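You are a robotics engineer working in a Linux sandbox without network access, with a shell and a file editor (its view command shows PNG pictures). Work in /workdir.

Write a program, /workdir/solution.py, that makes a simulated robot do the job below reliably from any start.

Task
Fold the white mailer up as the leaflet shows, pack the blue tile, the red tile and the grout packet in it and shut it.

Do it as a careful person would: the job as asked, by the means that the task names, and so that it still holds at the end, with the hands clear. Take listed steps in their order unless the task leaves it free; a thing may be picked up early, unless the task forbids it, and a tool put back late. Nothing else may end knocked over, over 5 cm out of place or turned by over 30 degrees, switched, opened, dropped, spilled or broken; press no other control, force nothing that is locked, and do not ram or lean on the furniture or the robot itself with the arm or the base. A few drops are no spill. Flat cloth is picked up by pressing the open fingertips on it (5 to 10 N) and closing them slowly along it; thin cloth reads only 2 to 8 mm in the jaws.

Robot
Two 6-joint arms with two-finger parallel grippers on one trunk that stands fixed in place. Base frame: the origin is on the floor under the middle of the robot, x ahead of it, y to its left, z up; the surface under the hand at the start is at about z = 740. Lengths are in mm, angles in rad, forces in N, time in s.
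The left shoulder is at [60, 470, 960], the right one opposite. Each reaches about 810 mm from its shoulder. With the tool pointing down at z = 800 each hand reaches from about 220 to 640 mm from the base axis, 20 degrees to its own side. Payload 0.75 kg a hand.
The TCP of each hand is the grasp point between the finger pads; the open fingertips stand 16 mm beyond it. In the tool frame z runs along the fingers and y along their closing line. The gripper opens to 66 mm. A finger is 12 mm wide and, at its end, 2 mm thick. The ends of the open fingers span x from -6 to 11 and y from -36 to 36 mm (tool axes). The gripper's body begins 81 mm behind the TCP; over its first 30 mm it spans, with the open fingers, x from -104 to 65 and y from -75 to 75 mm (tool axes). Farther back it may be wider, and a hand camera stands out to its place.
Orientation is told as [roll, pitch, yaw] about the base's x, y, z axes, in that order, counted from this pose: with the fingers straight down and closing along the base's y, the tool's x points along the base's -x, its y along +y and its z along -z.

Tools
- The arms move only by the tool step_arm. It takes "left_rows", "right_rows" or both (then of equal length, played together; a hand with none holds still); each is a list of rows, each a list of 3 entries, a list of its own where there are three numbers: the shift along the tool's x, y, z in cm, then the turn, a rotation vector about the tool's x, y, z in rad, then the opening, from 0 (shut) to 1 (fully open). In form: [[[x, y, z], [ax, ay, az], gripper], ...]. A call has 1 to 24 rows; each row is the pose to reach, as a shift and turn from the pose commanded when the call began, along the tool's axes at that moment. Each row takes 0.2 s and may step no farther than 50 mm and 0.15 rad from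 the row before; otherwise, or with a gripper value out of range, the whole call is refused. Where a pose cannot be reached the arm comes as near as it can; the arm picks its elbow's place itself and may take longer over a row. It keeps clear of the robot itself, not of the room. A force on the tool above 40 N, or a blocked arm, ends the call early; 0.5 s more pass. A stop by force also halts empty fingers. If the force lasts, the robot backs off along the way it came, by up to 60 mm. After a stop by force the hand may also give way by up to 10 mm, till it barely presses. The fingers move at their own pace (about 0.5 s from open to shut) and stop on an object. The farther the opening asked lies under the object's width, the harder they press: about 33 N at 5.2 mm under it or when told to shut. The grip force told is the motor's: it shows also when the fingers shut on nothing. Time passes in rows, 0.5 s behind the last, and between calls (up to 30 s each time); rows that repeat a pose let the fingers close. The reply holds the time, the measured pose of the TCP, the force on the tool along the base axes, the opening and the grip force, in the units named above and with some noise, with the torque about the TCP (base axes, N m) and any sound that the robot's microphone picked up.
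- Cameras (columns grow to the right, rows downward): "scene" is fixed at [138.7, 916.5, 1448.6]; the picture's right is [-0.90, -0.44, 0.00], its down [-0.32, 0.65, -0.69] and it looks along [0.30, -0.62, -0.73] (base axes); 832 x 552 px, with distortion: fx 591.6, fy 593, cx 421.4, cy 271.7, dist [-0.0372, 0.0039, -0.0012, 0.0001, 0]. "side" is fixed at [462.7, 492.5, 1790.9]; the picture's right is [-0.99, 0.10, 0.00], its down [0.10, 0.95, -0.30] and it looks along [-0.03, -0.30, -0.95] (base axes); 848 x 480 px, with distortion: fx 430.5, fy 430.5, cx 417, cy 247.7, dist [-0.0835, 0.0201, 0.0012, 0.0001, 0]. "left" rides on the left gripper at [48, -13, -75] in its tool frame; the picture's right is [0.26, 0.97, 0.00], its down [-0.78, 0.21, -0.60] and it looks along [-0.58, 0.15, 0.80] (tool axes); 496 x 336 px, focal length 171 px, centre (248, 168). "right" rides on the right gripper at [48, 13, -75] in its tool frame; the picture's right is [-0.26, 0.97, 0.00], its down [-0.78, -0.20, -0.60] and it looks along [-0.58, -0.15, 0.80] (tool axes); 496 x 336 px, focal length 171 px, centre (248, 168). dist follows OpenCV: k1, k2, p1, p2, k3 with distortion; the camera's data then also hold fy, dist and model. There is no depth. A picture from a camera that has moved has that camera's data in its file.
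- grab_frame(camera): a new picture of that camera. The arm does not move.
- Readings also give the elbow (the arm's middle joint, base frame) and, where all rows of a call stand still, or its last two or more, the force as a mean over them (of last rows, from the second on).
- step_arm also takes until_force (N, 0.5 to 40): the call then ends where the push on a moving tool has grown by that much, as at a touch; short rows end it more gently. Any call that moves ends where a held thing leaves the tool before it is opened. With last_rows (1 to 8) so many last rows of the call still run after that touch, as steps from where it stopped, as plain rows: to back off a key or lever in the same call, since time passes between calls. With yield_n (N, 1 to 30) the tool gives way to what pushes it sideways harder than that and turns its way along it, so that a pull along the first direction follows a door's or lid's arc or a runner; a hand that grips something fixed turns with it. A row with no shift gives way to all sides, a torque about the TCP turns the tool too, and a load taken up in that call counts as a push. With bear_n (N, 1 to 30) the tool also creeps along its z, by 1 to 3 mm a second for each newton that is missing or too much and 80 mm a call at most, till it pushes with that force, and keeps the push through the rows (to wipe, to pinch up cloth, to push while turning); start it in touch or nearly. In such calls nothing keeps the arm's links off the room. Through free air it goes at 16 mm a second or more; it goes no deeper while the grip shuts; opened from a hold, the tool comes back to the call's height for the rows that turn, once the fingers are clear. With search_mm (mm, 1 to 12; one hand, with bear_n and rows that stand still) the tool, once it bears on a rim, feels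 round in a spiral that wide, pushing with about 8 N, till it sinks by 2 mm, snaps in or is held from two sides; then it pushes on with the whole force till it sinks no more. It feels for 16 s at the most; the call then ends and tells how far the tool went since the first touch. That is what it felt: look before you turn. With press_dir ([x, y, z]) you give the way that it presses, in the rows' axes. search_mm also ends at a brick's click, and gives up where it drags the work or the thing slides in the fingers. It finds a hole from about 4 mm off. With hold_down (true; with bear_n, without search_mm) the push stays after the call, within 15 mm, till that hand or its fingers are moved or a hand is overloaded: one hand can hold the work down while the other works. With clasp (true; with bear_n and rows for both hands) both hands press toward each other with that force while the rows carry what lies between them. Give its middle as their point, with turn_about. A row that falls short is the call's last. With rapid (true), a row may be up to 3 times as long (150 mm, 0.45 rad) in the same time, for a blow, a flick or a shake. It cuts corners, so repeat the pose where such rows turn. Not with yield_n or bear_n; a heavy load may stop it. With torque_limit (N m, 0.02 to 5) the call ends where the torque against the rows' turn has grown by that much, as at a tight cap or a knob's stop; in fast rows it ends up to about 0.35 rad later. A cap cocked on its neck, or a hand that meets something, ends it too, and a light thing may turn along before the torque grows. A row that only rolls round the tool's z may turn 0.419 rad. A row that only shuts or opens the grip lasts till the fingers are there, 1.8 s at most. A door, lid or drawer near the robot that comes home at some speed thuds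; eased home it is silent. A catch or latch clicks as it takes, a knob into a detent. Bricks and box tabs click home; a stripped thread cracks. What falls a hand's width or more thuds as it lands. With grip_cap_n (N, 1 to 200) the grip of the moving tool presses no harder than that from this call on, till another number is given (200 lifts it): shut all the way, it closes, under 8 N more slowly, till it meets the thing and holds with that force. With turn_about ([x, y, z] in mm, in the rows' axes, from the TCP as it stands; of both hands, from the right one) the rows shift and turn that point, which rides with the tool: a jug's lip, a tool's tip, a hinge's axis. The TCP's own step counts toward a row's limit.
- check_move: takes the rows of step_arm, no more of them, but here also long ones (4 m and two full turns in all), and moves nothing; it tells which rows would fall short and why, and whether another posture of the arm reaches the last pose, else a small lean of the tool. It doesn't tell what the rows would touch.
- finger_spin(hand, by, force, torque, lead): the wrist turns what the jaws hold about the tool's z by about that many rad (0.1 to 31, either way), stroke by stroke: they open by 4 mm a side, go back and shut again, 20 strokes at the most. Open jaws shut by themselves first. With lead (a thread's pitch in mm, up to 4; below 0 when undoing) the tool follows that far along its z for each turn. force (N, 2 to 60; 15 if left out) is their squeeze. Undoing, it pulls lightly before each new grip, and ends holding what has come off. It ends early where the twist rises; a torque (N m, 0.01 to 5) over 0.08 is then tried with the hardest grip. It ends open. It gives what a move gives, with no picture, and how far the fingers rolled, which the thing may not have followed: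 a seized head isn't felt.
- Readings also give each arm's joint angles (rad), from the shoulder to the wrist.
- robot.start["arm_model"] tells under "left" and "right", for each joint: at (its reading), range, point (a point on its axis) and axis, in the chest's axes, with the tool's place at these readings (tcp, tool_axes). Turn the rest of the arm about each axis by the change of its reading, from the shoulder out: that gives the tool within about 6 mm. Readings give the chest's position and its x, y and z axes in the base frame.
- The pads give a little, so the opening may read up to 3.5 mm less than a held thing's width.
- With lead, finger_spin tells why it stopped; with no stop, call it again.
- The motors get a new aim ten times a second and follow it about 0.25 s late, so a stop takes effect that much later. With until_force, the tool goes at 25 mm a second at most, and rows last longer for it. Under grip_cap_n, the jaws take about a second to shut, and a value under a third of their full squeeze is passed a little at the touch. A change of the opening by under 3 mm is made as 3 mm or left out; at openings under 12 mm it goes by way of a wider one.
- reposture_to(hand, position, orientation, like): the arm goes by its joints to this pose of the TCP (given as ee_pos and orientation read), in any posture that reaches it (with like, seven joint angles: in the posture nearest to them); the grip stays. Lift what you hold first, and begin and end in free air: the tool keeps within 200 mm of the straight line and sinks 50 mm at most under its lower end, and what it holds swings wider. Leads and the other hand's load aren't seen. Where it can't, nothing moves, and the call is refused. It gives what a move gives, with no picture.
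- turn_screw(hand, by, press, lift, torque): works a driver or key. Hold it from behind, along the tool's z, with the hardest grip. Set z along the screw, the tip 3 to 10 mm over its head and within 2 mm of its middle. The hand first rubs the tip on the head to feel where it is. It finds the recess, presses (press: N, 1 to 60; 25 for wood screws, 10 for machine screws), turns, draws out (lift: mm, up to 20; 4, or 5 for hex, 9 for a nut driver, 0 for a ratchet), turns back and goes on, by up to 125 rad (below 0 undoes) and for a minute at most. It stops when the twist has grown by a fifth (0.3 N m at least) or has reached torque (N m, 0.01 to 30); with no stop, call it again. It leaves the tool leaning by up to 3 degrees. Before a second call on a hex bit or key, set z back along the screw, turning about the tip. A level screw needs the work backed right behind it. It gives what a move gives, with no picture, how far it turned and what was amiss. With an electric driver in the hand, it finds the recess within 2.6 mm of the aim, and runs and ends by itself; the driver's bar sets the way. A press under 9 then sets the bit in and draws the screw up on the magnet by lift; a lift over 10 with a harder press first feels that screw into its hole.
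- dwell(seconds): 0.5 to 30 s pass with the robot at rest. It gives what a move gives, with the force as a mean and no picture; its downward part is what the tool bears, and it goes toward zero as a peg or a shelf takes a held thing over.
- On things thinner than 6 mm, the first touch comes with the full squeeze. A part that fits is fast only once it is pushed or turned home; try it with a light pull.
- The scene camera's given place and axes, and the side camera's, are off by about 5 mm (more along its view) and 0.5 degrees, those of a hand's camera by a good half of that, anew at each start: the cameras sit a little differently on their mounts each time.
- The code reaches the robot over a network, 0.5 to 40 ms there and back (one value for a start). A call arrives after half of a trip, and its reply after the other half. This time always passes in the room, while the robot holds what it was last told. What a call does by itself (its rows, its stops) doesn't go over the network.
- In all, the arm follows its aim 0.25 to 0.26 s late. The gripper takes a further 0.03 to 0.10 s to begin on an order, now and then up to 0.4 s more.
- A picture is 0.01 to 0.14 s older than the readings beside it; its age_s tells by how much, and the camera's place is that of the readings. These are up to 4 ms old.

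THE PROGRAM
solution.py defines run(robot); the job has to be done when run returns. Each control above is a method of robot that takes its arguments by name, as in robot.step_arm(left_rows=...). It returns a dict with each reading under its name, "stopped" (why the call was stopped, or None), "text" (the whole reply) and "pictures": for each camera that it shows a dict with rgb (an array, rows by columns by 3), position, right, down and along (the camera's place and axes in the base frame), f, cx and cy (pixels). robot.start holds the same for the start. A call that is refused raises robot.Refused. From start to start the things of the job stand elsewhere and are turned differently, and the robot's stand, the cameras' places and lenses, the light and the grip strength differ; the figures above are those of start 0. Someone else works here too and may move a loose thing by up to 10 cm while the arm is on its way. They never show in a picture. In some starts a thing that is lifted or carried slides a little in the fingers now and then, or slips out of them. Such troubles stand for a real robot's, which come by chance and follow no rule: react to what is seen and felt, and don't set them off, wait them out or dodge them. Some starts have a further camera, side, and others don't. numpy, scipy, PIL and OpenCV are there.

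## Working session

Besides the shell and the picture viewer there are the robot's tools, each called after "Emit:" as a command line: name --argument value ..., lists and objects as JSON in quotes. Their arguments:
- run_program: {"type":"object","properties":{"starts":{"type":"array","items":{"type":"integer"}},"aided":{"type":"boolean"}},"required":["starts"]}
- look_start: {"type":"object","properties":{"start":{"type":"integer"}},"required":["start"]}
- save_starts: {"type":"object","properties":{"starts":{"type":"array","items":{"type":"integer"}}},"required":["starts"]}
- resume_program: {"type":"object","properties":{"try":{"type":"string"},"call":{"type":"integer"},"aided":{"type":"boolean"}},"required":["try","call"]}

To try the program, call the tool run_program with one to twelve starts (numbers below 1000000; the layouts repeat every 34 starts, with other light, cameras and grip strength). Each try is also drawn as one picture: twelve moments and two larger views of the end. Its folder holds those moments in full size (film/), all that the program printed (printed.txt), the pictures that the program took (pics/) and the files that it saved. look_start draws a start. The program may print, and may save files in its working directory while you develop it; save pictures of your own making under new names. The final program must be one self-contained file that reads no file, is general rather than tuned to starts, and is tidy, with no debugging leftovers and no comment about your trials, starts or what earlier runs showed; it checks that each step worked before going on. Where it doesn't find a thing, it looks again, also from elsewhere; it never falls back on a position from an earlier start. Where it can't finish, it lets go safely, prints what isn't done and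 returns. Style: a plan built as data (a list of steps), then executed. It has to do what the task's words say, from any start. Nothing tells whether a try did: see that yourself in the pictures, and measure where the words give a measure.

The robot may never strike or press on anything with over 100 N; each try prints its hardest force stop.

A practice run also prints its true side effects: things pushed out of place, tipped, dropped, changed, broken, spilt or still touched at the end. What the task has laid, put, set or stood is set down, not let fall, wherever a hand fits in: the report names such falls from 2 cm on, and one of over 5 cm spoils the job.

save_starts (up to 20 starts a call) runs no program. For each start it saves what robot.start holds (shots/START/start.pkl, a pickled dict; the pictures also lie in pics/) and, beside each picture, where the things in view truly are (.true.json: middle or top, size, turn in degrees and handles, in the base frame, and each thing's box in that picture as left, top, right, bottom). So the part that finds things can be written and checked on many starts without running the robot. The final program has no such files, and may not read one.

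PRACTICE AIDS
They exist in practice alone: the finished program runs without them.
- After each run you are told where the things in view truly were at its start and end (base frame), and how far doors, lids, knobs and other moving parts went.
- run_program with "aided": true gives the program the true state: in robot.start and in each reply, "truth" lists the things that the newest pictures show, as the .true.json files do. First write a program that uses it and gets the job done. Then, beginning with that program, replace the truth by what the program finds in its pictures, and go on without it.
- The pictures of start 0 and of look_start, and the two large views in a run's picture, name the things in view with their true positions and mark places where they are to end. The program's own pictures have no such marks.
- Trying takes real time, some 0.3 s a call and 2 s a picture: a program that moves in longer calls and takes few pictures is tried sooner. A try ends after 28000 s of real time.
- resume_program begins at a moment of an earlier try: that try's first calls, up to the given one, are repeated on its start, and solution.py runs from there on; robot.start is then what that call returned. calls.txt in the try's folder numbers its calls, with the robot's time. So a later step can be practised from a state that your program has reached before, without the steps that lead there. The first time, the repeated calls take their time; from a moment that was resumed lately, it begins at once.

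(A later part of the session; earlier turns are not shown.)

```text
truly, at the start (base frame, mm): white mailer middle [347.0, 235.0, 741.0], turned -98.0 degrees; blue tile middle [442.0, -256.0, 757.0], turned 15.0 degrees; white mailer inside top [351.0, 235.0, 742.0], turned -98.0 degrees; red tile middle [423.0, -173.0, 757.0], turned 15.0 degrees; grout packet middle [404.0, -91.0, 758.0], turned 10.0 degrees; white mailer right outer wall middle [328.0, 107.0, 741.0], turned to 0.0 degrees (shut 90.0, open 0.0); sample board middle [423.0, -173.0, 744.0], turned 13.0 degrees; white mailer right wall top middle [322.0, 71.0, 741.0], turned to 0.0 degrees (shut 90.0, open 0.0); white mailer right front ear middle [237.0, 130.0, 741.0], turned to -0.0 degrees (shut 90.0, open 0.0); white mailer right inner wall middle [317.0, 35.0, 741.0], turned to 0.0 degrees (shut 90.0, open 0.0); white mailer right back ear middle [422.0, 102.0, 741.0], turned to 0.0 degrees (shut 90.0, open 0.0); white mailer front wall middle [253.0, 249.0, 741.0], turned to 0.0 degrees (shut 90.0, open 0.0); white mailer back wall middle [441.0, 221.0, 741.0], turned to -0.0 degrees (shut 90.0, open 0.0); white mailer right lid wing middle [518.0, 95.0, 741.0], turned to 0.0 degrees (shut 90.0, open 0.0); white mailer lid middle [534.0, 207.0, 741.0], turned to 0.0 degrees (shut 90.0, open 0.0); white mailer left outer wall middle [366.0, 364.0, 741.0], turned to -0.0 degrees (shut 90.0, open 0.0)
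truly, at the end (base frame, mm): white mailer middle [346.0, 365.0, 741.0], turned -84.0 degrees; blue tile middle [342.0, 397.0, 750.0], turned 6.0 degrees; white mailer inside top [350.0, 366.0, 742.0], turned -84.0 degrees; red tile middle [340.0, 310.0, 767.0], turned -149.0 degrees; grout packet middle [404.0, -91.0, 758.0], turned 10.0 degrees; white mailer left inner wall middle [337.0, 456.0, 776.0], turned to 91.1 degrees (shut 90.0, open 0.0); white mailer left outer wall middle [336.0, 461.0, 775.0], turned to 89.6 degrees (shut 90.0, open 0.0); white mailer left front ear middle [303.0, 455.0, 774.0], turned to 89.5 degrees (shut 90.0, open 0.0); white mailer left wall top middle [337.0, 458.0, 809.0], turned to 89.2 degrees (shut 90.0, open 0.0); white mailer front wall middle [285.0, 359.0, 775.0], turned to 89.4 degrees (shut 90.0, open 0.0); white mailer back wall middle [407.0, 371.0, 775.0], turned to 88.9 degrees (shut 90.0, open 0.0); white mailer left lid wing middle [437.0, 488.0, 855.0], turned to 0.4 degrees (shut 90.0, open 0.0); white mailer lid middle [448.0, 376.0, 853.0], turned to -40.9 degrees (shut 90.0, open 0.0); white mailer right inner wall middle [355.0, 275.0, 776.0], turned to 90.5 degrees (shut 90.0, open 0.0); white mailer right wall top middle [356.0, 272.0, 809.0], turned to 88.9 degrees (shut 90.0, open 0.0); white mailer right back ear middle [390.0, 276.0, 774.0], turned to 89.5 degrees (shut 90.0, open 0.0)
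truly, parts that move: white mailer right outer wall turns from 90 (shut) to 0 (open) degrees: 0 at the start, -1.7 to 90.3 on the way, 89.6 at the end; white mailer right wall top turns from 90 (shut) to 0 (open) degrees: 0 at the start, -0.3 to 100.4 on the way, 88.9 at the end; white mailer right front ear turns from 90 (shut) to 0 (open) degrees: -0 at the start, -0 to 145.6 on the way, 89.5 at the end; white mailer right inner wall turns from 90 (shut) to 0 (open) degrees: 0 at the start, 0 to 104.2 on the way, 90.5 at the end; white mailer right back ear turns from 90 (shut) to 0 (open) degrees: 0 at the start, 0 to 142.8 on the way, 89.5 at the end; white mailer front wall turns from 90 (shut) to 0 (open) degrees: 0 at the start, 0 to 91.7 on the way, 89.4 at the end; white mailer back wall turns from 90 (shut) to 0 (open) degrees: -0 at the start, -0.1 to 90.9 on the way, 88.9 at the end; white mailer right lid wing turns from 90 (shut) to 0 (open) degrees: 0 at the start, 0 to 0.5 on the way, 0.4 at the end
Could not pack the blue tile: stopped in row 1 (right hand): the held thing left the tool (injected)
Could not pack the red tile: stopped in row 13 (left hand): the held thing left the tool (injected)
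Could not pack the red tile: the left arm cannot reach that far
Could not pack the blue tile: the left hand finds no clear way
Could not pack the blue tile: the left hand finds no clear way
Could not pack the blue tile: the left hand finds no clear way
Could not pack the blue tile: the left hand finds no clear way
Not done: pack the blue tile; pack the red tile; pack the grout packet; set the packed box straight; fold the wings in; tuck the flap in; press the lid shut

start 5105: the program ran to its end; ended at 966 s after 603 calls; force stops 0; side effects: none; picture: runs/082_start5105/film.png
truly, at the start (base frame, mm): white mailer middle [388.0, 224.0, 741.0], turned -92.0 degrees; blue tile middle [483.0, -228.0, 757.0], turned -29.0 degrees; white mailer inside top [392.0, 223.0, 742.0], turned -92.0 degrees; red tile middle [528.0, -156.0, 757.0], turned -29.0 degrees; grout packet middle [572.0, -83.0, 758.0], turned -34.0 degrees; sample board middle [528.0, -156.0, 744.0], turned -31.0 degrees; white mailer right inner wall middle [380.0, 22.0, 741.0], turned to 0.0 degrees (shut 90.0, open 0.0); white mailer right wall top middle [381.0, 57.0, 741.0], turned to 0.0 degrees (shut 90.0, open 0.0); white mailer right front ear middle [290.0, 106.0, 741.0], turned to -0.0 degrees (shut 90.0, open 0.0); white mailer right outer wall middle [383.0, 94.0, 741.0], turned to 0.0 degrees (shut 90.0, open 0.0); white mailer front wall middle [293.0, 227.0, 741.0], turned to 0.0 degrees (shut 90.0, open 0.0); white mailer right back ear middle [476.0, 100.0, 741.0], turned to 0.0 degrees (shut 90.0, open 0.0); white mailer back wall middle [483.0, 220.0, 741.0], turned to -0.0 degrees (shut 90.0, open 0.0); white mailer right lid wing middle [573.0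, 103.0, 741.0], turned to 0.0 degrees (shut 90.0, open 0.0); white mailer left front ear middle [299.0, 348.0, 741.0], turned to -0.0 degrees (shut 90.0, open 0.0); white mailer left outer wall middle [392.0, 354.0, 741.0], turned to -0.0 degrees (shut 90.0, open 0.0)
truly, at the end (base frame, mm): white mailer left wall top middle [368.0, 372.0, 809.0], turned to 87.5 degrees (shut 90.0, open 0.0); white mailer left outer wall middle [368.0, 374.0, 775.0], turned to 89.6 degrees (shut 90.0, open 0.0); white mailer left inner wall middle [368.0, 369.0, 776.0], turned to 92.1 degrees (shut 90.0, open 0.0); white mailer lid middle [363.0, 278.0, 807.0], turned to 90.8 degrees (shut 90.0, open 0.0); white mailer front wall middle [302.0, 281.0, 775.0], turned to 89.2 degrees (shut 90.0, open 0.0); white mailer tuck flap middle [304.0, 281.0, 774.0], turned to 88.8 degrees (shut 90.0, open 0.0); white mailer back wall middle [423.0, 275.0, 775.0], turned to 91.1 degrees (shut 90.0, open 0.0); sample board middle [528.0, -156.0, 744.0], turned -31.0 degrees; white mailer right wall top middle [358.0, 184.0, 809.0], turned to 88.5 degrees (shut 90.0, open 0.0); white mailer right inner wall middle [358.0, 187.0, 776.0], turned to 90.9 degrees (shut 90.0, open 0.0)
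truly, parts that move: white mailer right inner wall turns from 90 (shut) to 0 (open) degrees: 0 at the start, 0 to 103 on the way, 90.9 at the end; white mailer right wall top turns from 90 (shut) to 0 (open) degrees: 0 at the start, -0.3 to 100.7 on the way, 88.5 at the end; white mailer right front ear turns from 90 (shut) to 0 (open) degrees: -0 at the start, -0 to 145.4 on the way, 89.5 at the end; white mailer right outer wall turns from 90 (shut) to 0 (open) degrees: 0 at the start, -3.2 to 90.3 on the way, 89.6 at the end; white mailer front wall turns from 90 (shut) to 0 (open) degrees: 0 at the start, -0.4 to 91.7 on the way, 89.2 at the end; white mailer right back ear turns from 90 (shut) to 0 (open) degrees: 0 at the start, 0 to 145 on the way, 89.5 at the end; white mailer back wall turns from 90 (shut) to 0 (open) degrees: -0 at the start, -0.2 to 91.1 on the way, 91.1 at the end; white mailer right lid wing turns from 90 (shut) to 0 (open) degrees: 0 at the start, 0 to 94 on the way, 89.2 at the end
Could not pack the blue tile: stopped in row 3 (left hand): the held thing left the tool (injected)
Could not pack the red tile: stopped in row 5 (left hand): the held thing left the tool; the commanded pose is now the measured one
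Could not pack the red tile: stopped in row 3 (left hand): the held thing left the tool (injected)

start 5106: the program ran to its end; ended at 1042 s after 644 calls; force stops 1, the hardest at 40 N; side effects: none; picture: runs/082_start5106/film.png
truly, at the start (base frame, mm): white mailer middle [353.0, 398.0, 741.0], turned -99.0 degrees; blue tile middle [483.0, -64.0, 757.0], turned -35.0 degrees; white mailer inside top [356.0, 398.0, 742.0], turned -99.0 degrees; red tile middle [534.0, 4.0, 757.0], turned -35.0 degrees; grout packet middle [584.0, 72.0, 758.0], turned -40.0 degrees; sample board middle [534.0, 4.0, 744.0], turned -37.0 degrees; white mailer right inner wall middle [319.0, 199.0, 741.0], turned to 0.0 degrees (shut 90.0, open 0.0); white mailer back wall middle [446.0, 383.0, 741.0], turned to -0.0 degrees (shut 90.0, open 0.0); white mailer right wall top middle [325.0, 234.0, 741.0], turned to 0.0 degrees (shut 90.0, open 0.0); white mailer left back ear middle [465.0, 502.0, 741.0], turned to 0.0 degrees (shut 90.0, open 0.0); white mailer left outer wall middle [374.0, 526.0, 741.0], turned to -0.0 degrees (shut 90.0, open 0.0); white mailer lid middle [539.0, 367.0, 741.0], turned to 0.0 degrees (shut 90.0, open 0.0); white mailer right back ear middle [425.0, 264.0, 741.0], turned to 0.0 degrees (shut 90.0, open 0.0); white mailer right outer wall middle [331.0, 270.0, 741.0], turned to 0.0 degrees (shut 90.0, open 0.0); white mailer front wall middle [259.0, 414.0, 741.0], turned to 0.0 degrees (shut 90.0, open 0.0); white mailer left wall top middle [380.0, 562.0, 741.0], turned to 0.0 degrees (shut 90.0, open 0.0)
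truly, at the end (base frame, mm): white mailer left wall top middle [358.0, 363.0, 809.0], turned to 87.7 degrees (shut 90.0, open 0.0); white mailer left outer wall middle [358.0, 365.0, 775.0], turned to 89.6 degrees (shut 90.0, open 0.0); white mailer left lid wing middle [357.0, 357.0, 781.0], turned to 88.4 degrees (shut 90.0, open 0.0); white mailer left inner wall middle [358.0, 360.0, 776.0], turned to 92.4 degrees (shut 90.0, open 0.0); white mailer lid middle [357.0, 269.0, 807.0], turned to 90.8 degrees (shut 90.0, open 0.0); white mailer front wall middle [296.0, 269.0, 775.0], turned to 89.2 degrees (shut 90.0, open 0.0); white mailer tuck flap middle [298.0, 269.0, 774.0], turned to 88.8 degrees (shut 90.0, open 0.0); white mailer back wall middle [418.0, 268.0, 775.0], turned to 91.1 degrees (shut 90.0, open 0.0); white mailer right wall top middle [357.0, 175.0, 809.0], turned to 88.1 degrees (shut 90.0, open 0.0); white mailer right lid wing middle [356.0, 181.0, 781.0], turned to 89.2 degrees (shut 90.0, open 0.0); white mailer right inner wall middle [357.0, 178.0, 776.0], turned to 91.3 degrees (shut 90.0, open 0.0); white mailer right outer wall middle [357.0, 173.0, 775.0], turned to 89.6 degrees (shut 90.0, open 0.0); sample board middle [548.0, -10.0, 744.0], turned -38.0 degrees
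truly, parts that move: white mailer right inner wall turns from 90 (shut) to 0 (open) degrees: 0 at the start, 0 to 92.3 on the way, 91.3 at the end; white mailer back wall turns from 90 (shut) to 0 (open) degrees: -0 at the start, -0.1 to 91.1 on the way, 91.1 at the end; white mailer right wall top turns from 90 (shut) to 0 (open) degrees: 0 at the start, -0.3 to 101.9 on the way, 88.1 at the end; white mailer left back ear turns from 90 (shut) to 0 (open) degrees: 0 at the start, 0 to 145.5 on the way, 89.6 at the end; white mailer left outer wall turns from 90 (shut) to 0 (open) degrees: -0 at the start, -0 to 115.4 on the way, 89.6 at the end; white mailer lid turns from 90 (shut) to 0 (open) degrees: 0 at the start, -79.7 to 90.9 on the way, 90.8 at the end; white mailer right back ear turns from 90 (shut) to 0 (open) degrees: 0 at the start, 0 to 143.1 on the way, 89.5 at the end; white mailer right outer wall turns from 90 (shut) to 0 (open) degrees: 0 at the start, -1.6 to 90.3 on the way, 89.6 at the end
Could not crease the front wall: the left hand has no room to work
Could not crease the front wall: the left hand has no room to work
Could not pack the blue tile: stopped in row 5 (right hand): the held thing left the tool (injected)
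Could not pack the grout packet: stopped in row 10 (left hand): the held thing left the tool (injected)

start 5107: the program ran to its end; ended at 209 s after 153 calls; force stops 0; side effects: none; picture: runs/082_start5107/film.png
truly, at the start (base frame, mm): white mailer middle [353.0, 249.0, 741.0], turned -73.0 degrees; blue tile middle [385.0, -144.0, 757.0], turned -102.0 degrees; white mailer inside top [357.0, 250.0, 742.0], turned -73.0 degrees; red tile middle [467.0, -164.0, 757.0], turned -102.0 degrees; grout packet middle [550.0, -185.0, 758.0], turned -107.0 degrees; white mailer front wall middle [263.0, 221.0, 741.0], turned to 0.0 degrees (shut 90.0, open 0.0); sample board middle [467.0, -164.0, 744.0], turned -104.0 degrees; white mailer back wall middle [444.0, 277.0, 741.0], turned to -0.0 degrees (shut 90.0, open 0.0); white mailer right outer wall middle [391.0, 124.0, 741.0], turned to 0.0 degrees (shut 90.0, open 0.0); white mailer right front ear middle [299.0, 106.0, 741.0], turned to -0.0 degrees (shut 90.0, open 0.0); white mailer right inner wall middle [413.0, 55.0, 741.0], turned to 0.0 degrees (shut 90.0, open 0.0); white mailer right back ear middle [478.0, 161.0, 741.0], turned to 0.0 degrees (shut 90.0, open 0.0); white mailer left outer wall middle [315.0, 373.0, 741.0], turned to -0.0 degrees (shut 90.0, open 0.0); white mailer right wall top middle [402.0, 90.0, 741.0], turned to 0.0 degrees (shut 90.0, open 0.0); white mailer left front ear middle [228.0, 336.0, 741.0], turned to -0.0 degrees (shut 90.0, open 0.0); white mailer left back ear middle [407.0, 391.0, 741.0], turned to 0.0 degrees (shut 90.0, open 0.0)
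truly, at the end (base frame, mm): white mailer middle [353.0, 249.0, 741.0], turned -73.0 degrees; blue tile middle [385.0, -144.0, 757.0], turned -102.0 degrees; white mailer inside top [357.0, 250.0, 742.0], turned -73.0 degrees; red tile middle [467.0, -164.0, 757.0], turned -102.0 degrees; grout packet middle [550.0, -185.0, 758.0], turned -107.0 degrees; white mailer left inner wall middle [294.0, 442.0, 741.0], turned to 0.0 degrees (shut 90.0, open 0.0); white mailer left wall top middle [304.0, 408.0, 741.0], turned to 0.0 degrees (shut 90.0, open 0.0); white mailer left back ear middle [407.0, 391.0, 741.0], turned to 0.0 degrees (shut 90.0, open 0.0); white mailer left outer wall middle [315.0, 373.0, 741.0], turned to -0.0 degrees (shut 90.0, open 0.0); white mailer left lid wing middle [501.0, 413.0, 741.0], turned to 0.0 degrees (shut 90.0, open 0.0); sample board middle [467.0, -164.0, 744.0], turned -104.0 degrees; white mailer left front ear middle [228.0, 336.0, 741.0], turned to -0.0 degrees (shut 90.0, open 0.0); white mailer back wall middle [444.0, 277.0, 741.0], turned to -0.0 degrees (shut 90.0, open 0.0); white mailer lid middle [534.0, 304.0, 741.0], turned to 0.0 degrees (shut 90.0, open 0.0); white mailer front wall middle [263.0, 221.0, 741.0], turned to 0.0 degrees (shut 90.0, open 0.0); white mailer tuck flap middle [620.0, 331.0, 741.0], turned to -0.0 degrees (shut 90.0, open 0.0)
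truly, parts that move: white mailer front wall turns from 90 (shut) to 0 (open) degrees: 0 at the start, 0 to 0 on the way, 0 at the end; white mailer back wall turns from 90 (shut) to 0 (open) degrees: -0 at the start, -0 to -0 on the way, -0 at the end; white mailer right outer wall turns from 90 (shut) to 0 (open) degrees: 0 at the start, 0 to 0 on the way, 0 at the end; white mailer right front ear turns from 90 (shut) to 0 (open) degrees: -0 at the start, -0 to -0 on the way, -0 at the end; white mailer right inner wall turns from 90 (shut) to 0 (open) degrees: 0 at the start, 0 to 0 on the way, 0 at the end; white mailer right back ear turns from 90 (shut) to 0 (open) degrees: 0 at the start, 0 to 0 on the way, 0 at the end; white mailer left outer wall turns from 90 (shut) to 0 (open) degrees: -0 at the start, -0 to -0 on the way, -0 at the end; white mailer right wall top turns from 90 (shut) to 0 (open) degrees: 0 at the start, 0 to 0 on the way, 0 at the end
Could not find the mailer and the goods: the blue tile is not to be seen
Could not find the mailer and the goods: the blue tile is not to be seen
Could not find the mailer and the goods: the blue tile is not to be seen
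Could not find the mailer and the goods: the blue tile is not to be seen
Could not find the mailer and the goods: the blue tile is not to be seen
Not done: find the mailer and the goods; push the board aside; slide the mailer between the hands; sight the mailer with the right hand; crease the left front ear; crease the left back ear; crease the right back ear; crease the right front ear; crease the front wall; crease the back wall; crease the left side; stand the walls up; lay the lid back; roll in the left side; raise the right side; roll in the right side; set the box straight; pack the blue tile; pack the red tile; pack the grout packet; set the packed box straight; fold the wings in; tuck the flap in; press the lid shut

start 5108: the program ran to its end; ended at 994 s after 646 calls; force stops 0; side effects: sample blue was dropped, not set down; blue tile was let fall 13 cm into its place; picture: runs/082_start5108/film.png
truly, at the start (base frame, mm): white mailer middle [386.0, 381.0, 741.0], turned -102.0 degrees; blue tile middle [535.0, 88.0, 757.0], turned 175.0 degrees; white mailer inside top [390.0, 380.0, 742.0], turned -102.0 degrees; red tile middle [524.0, 4.0, 757.0], turned 175.0 degrees; grout packet middle [514.0, -80.0, 758.0], turned 170.0 degrees; white mailer front wall middle [293.0, 400.0, 741.0], turned to 0.0 degrees (shut 90.0, open 0.0); sample board middle [524.0, 4.0, 744.0], turned 173.0 degrees; white mailer right front ear middle [270.0, 282.0, 741.0], turned to -0.0 degrees (shut 90.0, open 0.0); white mailer right outer wall middle [360.0, 254.0, 741.0], turned to 0.0 degrees (shut 90.0, open 0.0); white mailer right inner wall middle [345.0, 183.0, 741.0], turned to 0.0 degrees (shut 90.0, open 0.0); white mailer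 right wall top middle [352.0, 218.0, 741.0], turned to 0.0 degrees (shut 90.0, open 0.0); white mailer back wall middle [479.0, 362.0, 741.0], turned to -0.0 degrees (shut 90.0, open 0.0); white mailer right back ear middle [453.0, 244.0, 741.0], turned to 0.0 degrees (shut 90.0, open 0.0); white mailer left front ear middle [318.0, 518.0, 741.0], turned to -0.0 degrees (shut 90.0, open 0.0); white mailer left outer wall middle [412.0, 509.0, 741.0], turned to -0.0 degrees (shut 90.0, open 0.0); white mailer left wall top middle [419.0, 544.0, 741.0], turned to 0.0 degrees (shut 90.0, open 0.0)
truly, at the end (base frame, mm): white mailer left wall top middle [364.0, 358.0, 809.0], turned to 89.3 degrees (shut 90.0, open 0.0); white mailer left outer wall middle [364.0, 360.0, 775.0], turned to 89.6 degrees (shut 90.0, open 0.0); white mailer left lid wing middle [364.0, 352.0, 781.0], turned to 88.5 degrees (shut 90.0, open 0.0); white mailer left inner wall middle [364.0, 355.0, 776.0], turned to 90.7 degrees (shut 90.0, open 0.0); white mailer lid middle [363.0, 264.0, 807.0], turned to 90.8 degrees (shut 90.0, open 0.0); white mailer front wall middle [301.0, 265.0, 775.0], turned to 89.2 degrees (shut 90.0, open 0.0); white mailer tuck flap middle [303.0, 265.0, 774.0], turned to 88.8 degrees (shut 90.0, open 0.0); white mailer back wall middle [423.0, 263.0, 775.0], turned to 91.1 degrees (shut 90.0, open 0.0); white mailer right wall top middle [361.0, 170.0, 809.0], turned to 88.3 degrees (shut 90.0, open 0.0); white mailer right lid wing middle [361.0, 176.0, 781.0], turned to 88.6 degrees (shut 90.0, open 0.0); white mailer right inner wall middle [361.0, 173.0, 776.0], turned to 91.6 degrees (shut 90.0, open 0.0); white mailer right outer wall middle [361.0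, 168.0, 775.0], turned to 89.6 degrees (shut 90.0, open 0.0); sample board middle [522.0, -19.0, 744.0], turned 173.0 degrees
truly, parts that move: white mailer front wall turns from 90 (shut) to 0 (open) degrees: 0 at the start, -0.6 to 91.7 on the way, 89.2 at the end; white mailer right front ear turns from 90 (shut) to 0 (open) degrees: -0 at the start, -0 to 144.8 on the way, 89.5 at the end; white mailer right outer wall turns from 90 (shut) to 0 (open) degrees: 0 at the start, -1.9 to 90.3 on the way, 89.6 at the end; white mailer right inner wall turns from 90 (shut) to 0 (open) degrees: 0 at the start, 0 to 109 on the way, 91.6 at the end; white mailer right wall top turns from 90 (shut) to 0 (open) degrees: 0 at the start, -0.3 to 103.9 on the way, 88.3 at the end; white mailer back wall turns from 90 (shut) to 0 (open) degrees: -0 at the start, -0.2 to 91.1 on the way, 91.1 at the end; white mailer right back ear turns from 90 (shut) to 0 (open) degrees: 0 at the start, 0 to 143.1 on the way, 89.5 at the end; white mailer left front ear turns from 90 (shut) to 0 (open) degrees: -0 at the start, -0 to 144.2 on the way, 89.6 at the end
Could not pack the blue tile: stopped in row 1 (left hand): the held thing left the tool (injected)
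Could not pack the red tile: stopped in row 6 (left hand): the held thing left the tool (injected)
Could not pack the grout packet: the grout packet does not go down
```

```bash
cd /workdir; ls; ls runs | tail -12; cat runs/082_start5107/log.txt | head -60
```

```text
dev
last
pics
runs
shots
solution.py
start0
view
081_start4111
081_start4112
082_start3061
082_start3062
082_start5101
082_start5102
082_start5103
082_start5104
082_start5105
082_start5106
082_start5107
082_start5108
7 blank 269/291 [346.  248.6 -72.3] | x=353 y=249 yaw=-73
24 calibrated [87, 100, 100, 100, 100, 86, 85] [ 0.6 -0.2 -3. ] [-0.  0. -1.] [-0.   0.2 -0.3 -0.1  2.  -0. ] | 
26 calibrated scene 354/369 | 
27 calibrated side 333/343 | 
35 sight 0.27 blue 372 -147 749 63 | err -13 -3 0 yaw -15 tilt 0
35 sight 0.63 red  461 -161 749 66 | err -6 3 0 yaw -12 tilt 0
35 sight 0.56 grou 544 -188 749 66 | err -6 -3 0 yaw -7 tilt 0
39 sight 0.54 grou 544 -189 749 66 | err -6 -4 0 yaw -7 tilt 0
43 sight 0.20 blue 374 -146 749 68 | err -11 -2 0 yaw -10 tilt 0
43 sight 0.56 grou 545 -187 749 66 | err -5 -2 0 yaw -7 tilt 0
47 sight 0.54 grou 544 -187 749 66 | err -6 -2 0 yaw -7 tilt 0
47 PRINT Could not find the mailer and the goods: the blue tile is not to be seen @find_things:1330 < survey:1344 | 
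60 sight 0.26 blue 373 -147 749 66 | err -12 -3 0 yaw -12 tilt 0
60 sight 0.62 red  461 -161 749 66 | err -6 3 0 yaw -12 tilt 0
60 sight 0.54 grou 544 -188 749 64 | err -6 -3 0 yaw -9 tilt 0
64 sight 0.55 grou 544 -188 749 64 | err -6 -3 0 yaw -9 tilt 0
68 sight 0.18 blue 374 -146 749 68 | err -11 -2 0 yaw -10 tilt 0
68 sight 0.55 grou 545 -186 749 64 | err -5 -1 0 yaw -9 tilt 0
72 sight 0.52 grou 543 -188 749 67 | err -7 -3 0 yaw -6 tilt 0
72 PRINT Could not find the mailer and the goods: the blue tile is not to be seen @find_things:1330 < survey:1344 | 
85 sight 0.25 blue 372 -147 749 63 | err -13 -3 0 yaw -15 tilt 0
85 sight 0.68 red  463 -163 749 69 | err -4 1 0 yaw -9 tilt 0
85 sight 0.56 grou 544 -188 749 64 | err -6 -3 0 yaw -9 tilt 0
89 sight 0.54 grou 544 -188 749 64 | err -6 -3 0 yaw -9 tilt 0
93 sight 0.19 blue 374 -146 749 69 | err -11 -2 0 yaw -9 tilt 0
93 sight 0.56 grou 544 -186 749 66 | err -6 -1 0 yaw -7 tilt 0
97 sight 0.54 grou 544 -188 749 67 | err -6 -3 0 yaw -6 tilt 0
97 PRINT Could not find the mailer and the goods: the blue tile is not to be seen @find_things:1330 < survey:1344 | 
110 sight 0.26 blue 372 -147 749 63 | err -13 -3 0 yaw -15 tilt 0
110 sight 0.69 red  462 -163 749 70 | err -5 1 0 yaw -8 tilt 0
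110 sight 0.55 grou 544 -188 749 66 | err -6 -3 0 yaw -7 tilt 0
114 sight 0.53 grou 545 -187 749 64 | err -5 -2 0 yaw -9 tilt 0
118 sight 0.18 blue 373 -146 749 68 | err -12 -2 0 yaw -10 tilt 0
118 sight 0.56 grou 545 -186 749 64 | err -5 -1 0 yaw -9 tilt 0
122 sight 0.54 grou 543 -188 749 66 | err -7 -3 0 yaw -7 tilt 0
122 PRINT Could not find the mailer and the goods: the blue tile is not to be seen @find_things:1330 < survey:1344 | 
135 sight 0.26 blue 372 -147 749 63 | err -13 -3 0 yaw -15 tilt 0
135 sight 0.60 red  462 -164 749 70 | err -5 0 0 yaw -8 tilt 0
135 sight 0.56 grou 544 -188 749 64 | err -6 -3 0 yaw -9 tilt 0
139 sight 0.20 red  456 -164 749 61 | err -11 -0 0 yaw -17 tilt 0
139 sight 0.55 grou 545 -187 749 64 | err -5 -2 0 yaw -9 tilt 0
143 sight 0.17 blue 373 -146 749 69 | err -12 -2 0 yaw -9 tilt 0
143 sight 0.73 red  460 -164 749 67 | err -7 0 0 yaw -11 tilt 0
143 sight 0.56 grou 545 -186 749 65 | err -5 -1 0 yaw -8 tilt 0
147 sight 0.54 grou 543 -188 749 67 | err -7 -3 0 yaw -6 tilt 0
147 PRINT Could not find the mailer and the goods: the blue tile is not to be seen @find_things:1330 < survey:1344 | 
151 PRINT Not done: find the mailer and the goods; push the board aside; slide the mailer between the hands; sight the mailer with the right hand; crease the left front ear; crease the left back ear; crease the right back ear; crease the right front ear; crease the front wall; crease the back wall; crease the left side; stand the walls up; lay the lid back; roll in the left side; raise the right side; roll in the right side; set the box straight; pack the blue tile; pack the red tile; pack the grout packet; set the packed box straight; fold the wings in; tuck the flap in; press the lid shut  | 
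153 END  | 
```

```bash
cd /workdir/dev; wc -l parts/*; sed -n 660,800p parts/a_core.py
```

```text
  1054 parts/a_core.py
   166 parts/b_job.py
   155 parts/c_start.py
   259 parts/d_walls.py
   289 parts/e_sides.py
   178 parts/e_tow.py
   156 parts/f_pack.py
   170 parts/g_shut.py
   167 parts/h_plan.py
  2594 total

    def observe(self, views, creases):
        """Brings the estimate up to date, trying some creases at all angles; tells whether it fits the views."""
        self.cov[np.diag_indices(22)] += self.DRIFT ** 2
        self.fit(views, WIDE_REACHES if self.cov[0, 0] > 50 else REACHES)
        doubts = self.doubter(views) if creases else None
        for crease in creases:
            k = [6 + CREASES.index(name) for name in sorted({crease, crease.replace("inner", "rim")})]
            angles = np.arange(-60 if crease == "lid" else 0, 150 if "ear" in crease else 112, 3 / len(k)) * DEG
            found = self.search(views, k, np.r_[np.zeros((1, len(k))), angles[:, None] - self.mean[k]], 2, doubts)
            for index in k:
                self.reset(index, found[index], 3 * DEG / len(k))
        if creases:
            self.fit(views, (5, 3.5, 2.5))
        return self.matched.sum() > 0.55 * max(self.seen.sum(), 20)

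    def relocate(self, views, radius):
        """Looks for the mailer all round the place where it was."""
        for size, count, reach in ((20, radius // 20, 6), (7, 2, 3)):
            cells = np.mgrid[(slice(-count, count + 1),) * 3].reshape(3, -1).T
            shifts = cells[np.linalg.norm(cells, axis=1) < count + 0.5] * size * [1, 1, DEG / 3.5]
            self.expect_at(*self.search(views, [0, 1, 5], shifts, reach)[[0, 1, 5]], 40)


# ------------------------------------------------------ things on the table

SIZES = {"blue tile": (100, 50, 16), "red tile": (100, 50, 16), "grout packet": (70, 45, 18), "board": (140, 260, 9)}
BERTHS = {"blue tile": (-31, 3, CARD), "red tile": (31, 3, CARD), "grout packet": (0, 3, CARD + 16)}
COLOURED = {"blue tile": 0.8, "red tile": 0.8, "grout packet": 0.35}
GOODS = list(BERTHS)
CELL = 4.0
GRID = np.mgrid[100:960:CELL, -440:760:CELL].transpose(1, 2, 0)


def block(name, count=2):
    """A lattice of points through a thing, in its own frame, whose origin is the middle of its underside."""
    return (np.mgrid[:count, :count, :2].reshape(3, -1).T / [count - 1, count - 1, 1] - [0.5, 0.5, 0]) * SIZES[name]


def grid_at(height):
    return np.dstack([GRID, np.full(GRID.shape[:2], TABLE + height)])


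def overhead(view, height):
    """A view's picture laid out on the grid at a height over the table, and which cells it shows."""
    points = grid_at(height)
    pixels = project(view.picture, view.camera, points)
    shown = (in_frame(view.picture, pixels) & (lookup(view.hidden.astype(np.uint8), pixels) == 0)
             & (unit(points - view.camera[:3, 3]) @ view.camera[:3, 2] > 0.5) & (GRID[..., 0] > STAND_FRONT + 25))
    return lookup(view.picture["rgb"], pixels).astype(np.float32), shown


def paleness(view, mostly_table=True):
    """For each cell of the grid, 1 where a view shows white, -1 where it shows the table, 0 where it shows nothing."""
    rgb, shown = overhead(view, CARD)
    level = np.log(rgb[..., 2] + 10)
    table = level[shown & mostly_table]
    return shown * (np.clip(4 * (level - np.percentile(table, 35)) - 1.6, -1, 1) if len(table) > 50 else 0.0)


def match_blank(pale):
    """The x, y and yaw at which the flat blank best fits a map of paleness."""
    cells, best = np.mgrid[-85:86, -85:86].transpose(1, 2, 0) * CELL, (-np.inf,)
    for yaw in np.arange(-180, 180, 3) * DEG:
        shape = (panel_at(cells @ about_z(yaw)[:2, :2]) >= 0).astype(np.float32)
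        ring = cv2.dilate(shape, np.ones((9, 9))) - shape
        match = cv2.filter2D(pale.astype(np.float32), -1, shape / shape.sum() - ring / ring.sum(),
                             borderType=cv2.BORDER_CONSTANT) * (GRID[..., 0] < 600)
        best = max(best, (match.max(), *GRID.reshape(-1, 2)[match.argmax()], yaw))
    return best[1:]


def tint(rgb, name):
    """Above zero where a picture has the colour of a thing, or white."""
    level = np.log(cv2.GaussianBlur(rgb.astype(np.float32), (0, 0), 0.8) + 10)
    red, blue = level[..., 0] - level[..., 1], level[..., 2] - level[..., 1]
    return np.minimum(*{"blue tile": (blue - red - 0.22, -red), "red tile": (red + blue / 2 - 0.33, 0.05 - blue),
                        "grout packet": (blue - 0.1, red - 0.02),
                        "white": (0.22 - abs(red) - abs(blue), level[..., 1] - 4.6)}[name])


def spot_thing(name, views, near):
    """The x and y at which some views show most of a thing's colour, the nearer to a place the better."""
    votes = sum(shown * (tint(rgb, name) > 0) for rgb, shown in (overhead(view, 20) for view in views))
    votes = cv2.GaussianBlur(votes.astype(np.float32), (0, 0), 4) * (GRID[..., 0] < 760) * (GRID[..., 1] > -400)
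    votes *= (votes > 0.4 * COLOURED[name]) / (1 + np.sum((GRID - near) ** 2, -1) / 300 ** 2)
    return GRID.reshape(-1, 2)[votes.argmax()] if votes.any() else None


def fit_thing(name, views, frame):
    """The frame near a given one in which a thing's outline best covers its colours, and what share of it shows."""
    scores = []
    for view in views:
        own, white = (np.clip(tint(view.picture["rgb"], colour) / 0.08 + 0.5, 0, 1) for colour in (name, "white"))
        scores.append(~view.hidden * (np.maximum(2 * own, 0.7 * white) - 1))

    def patches(frame):
        for view, score in zip(views, scores):
            pixels = project(view.picture, view.camera, place(frame, block(name)))
            x, y, width, height = cv2.boundingRect(np.clip(pixels, 0, np.subtract(score.shape[::-1], 2)).astype(int))
            outline = cv2.convexHull(((pixels - [x, y]) * 16).round().astype(np.int32))
            mask = cv2.fillConvexPoly(np.zeros((height + 1, width + 1), np.uint8), outline, 255, cv2.LINE_AA, 4)
            yield mask * score[y:y + height + 1, x:x + width + 1], cv2.contourArea(outline) / 256

    def cover(frame):
        return sum(patch.sum() for patch, _ in patches(frame))

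    def climb(frame):
        for size in np.repeat([8, 4, 2, 1, 0.5], 4):
            frame = max((frame @ pose(about_z(spin / 40), [x, y, 0])
                         for x, y, spin in size * np.r_[np.zeros((1, 3)), np.eye(3), -np.eye(3)]), key=cover)
        return frame

    frame = max((climb(frame @ pose(about_z(yaw * DEG))) for yaw in (0, -60, 60)), key=cover)
    return frame, max((patch > 0).sum() / max(area, 1) for patch, area in patches(frame)) / COLOURED[name]


# ------------------------------------------------------------------- robot


class Failure(Exception):
    """A step could not be done."""


class NoRoom(Failure):
    """A hand cannot get to where it is wanted."""


class FellShort(Failure):
    """An arm did not get to a pose on its way."""


class Slip(Failure):
    """What a hand held has left its fingers."""


class Rig:
    """The robot, moved by where its fingertips truly are."""

    def __init__(self, robot):
        self.robot = robot
```

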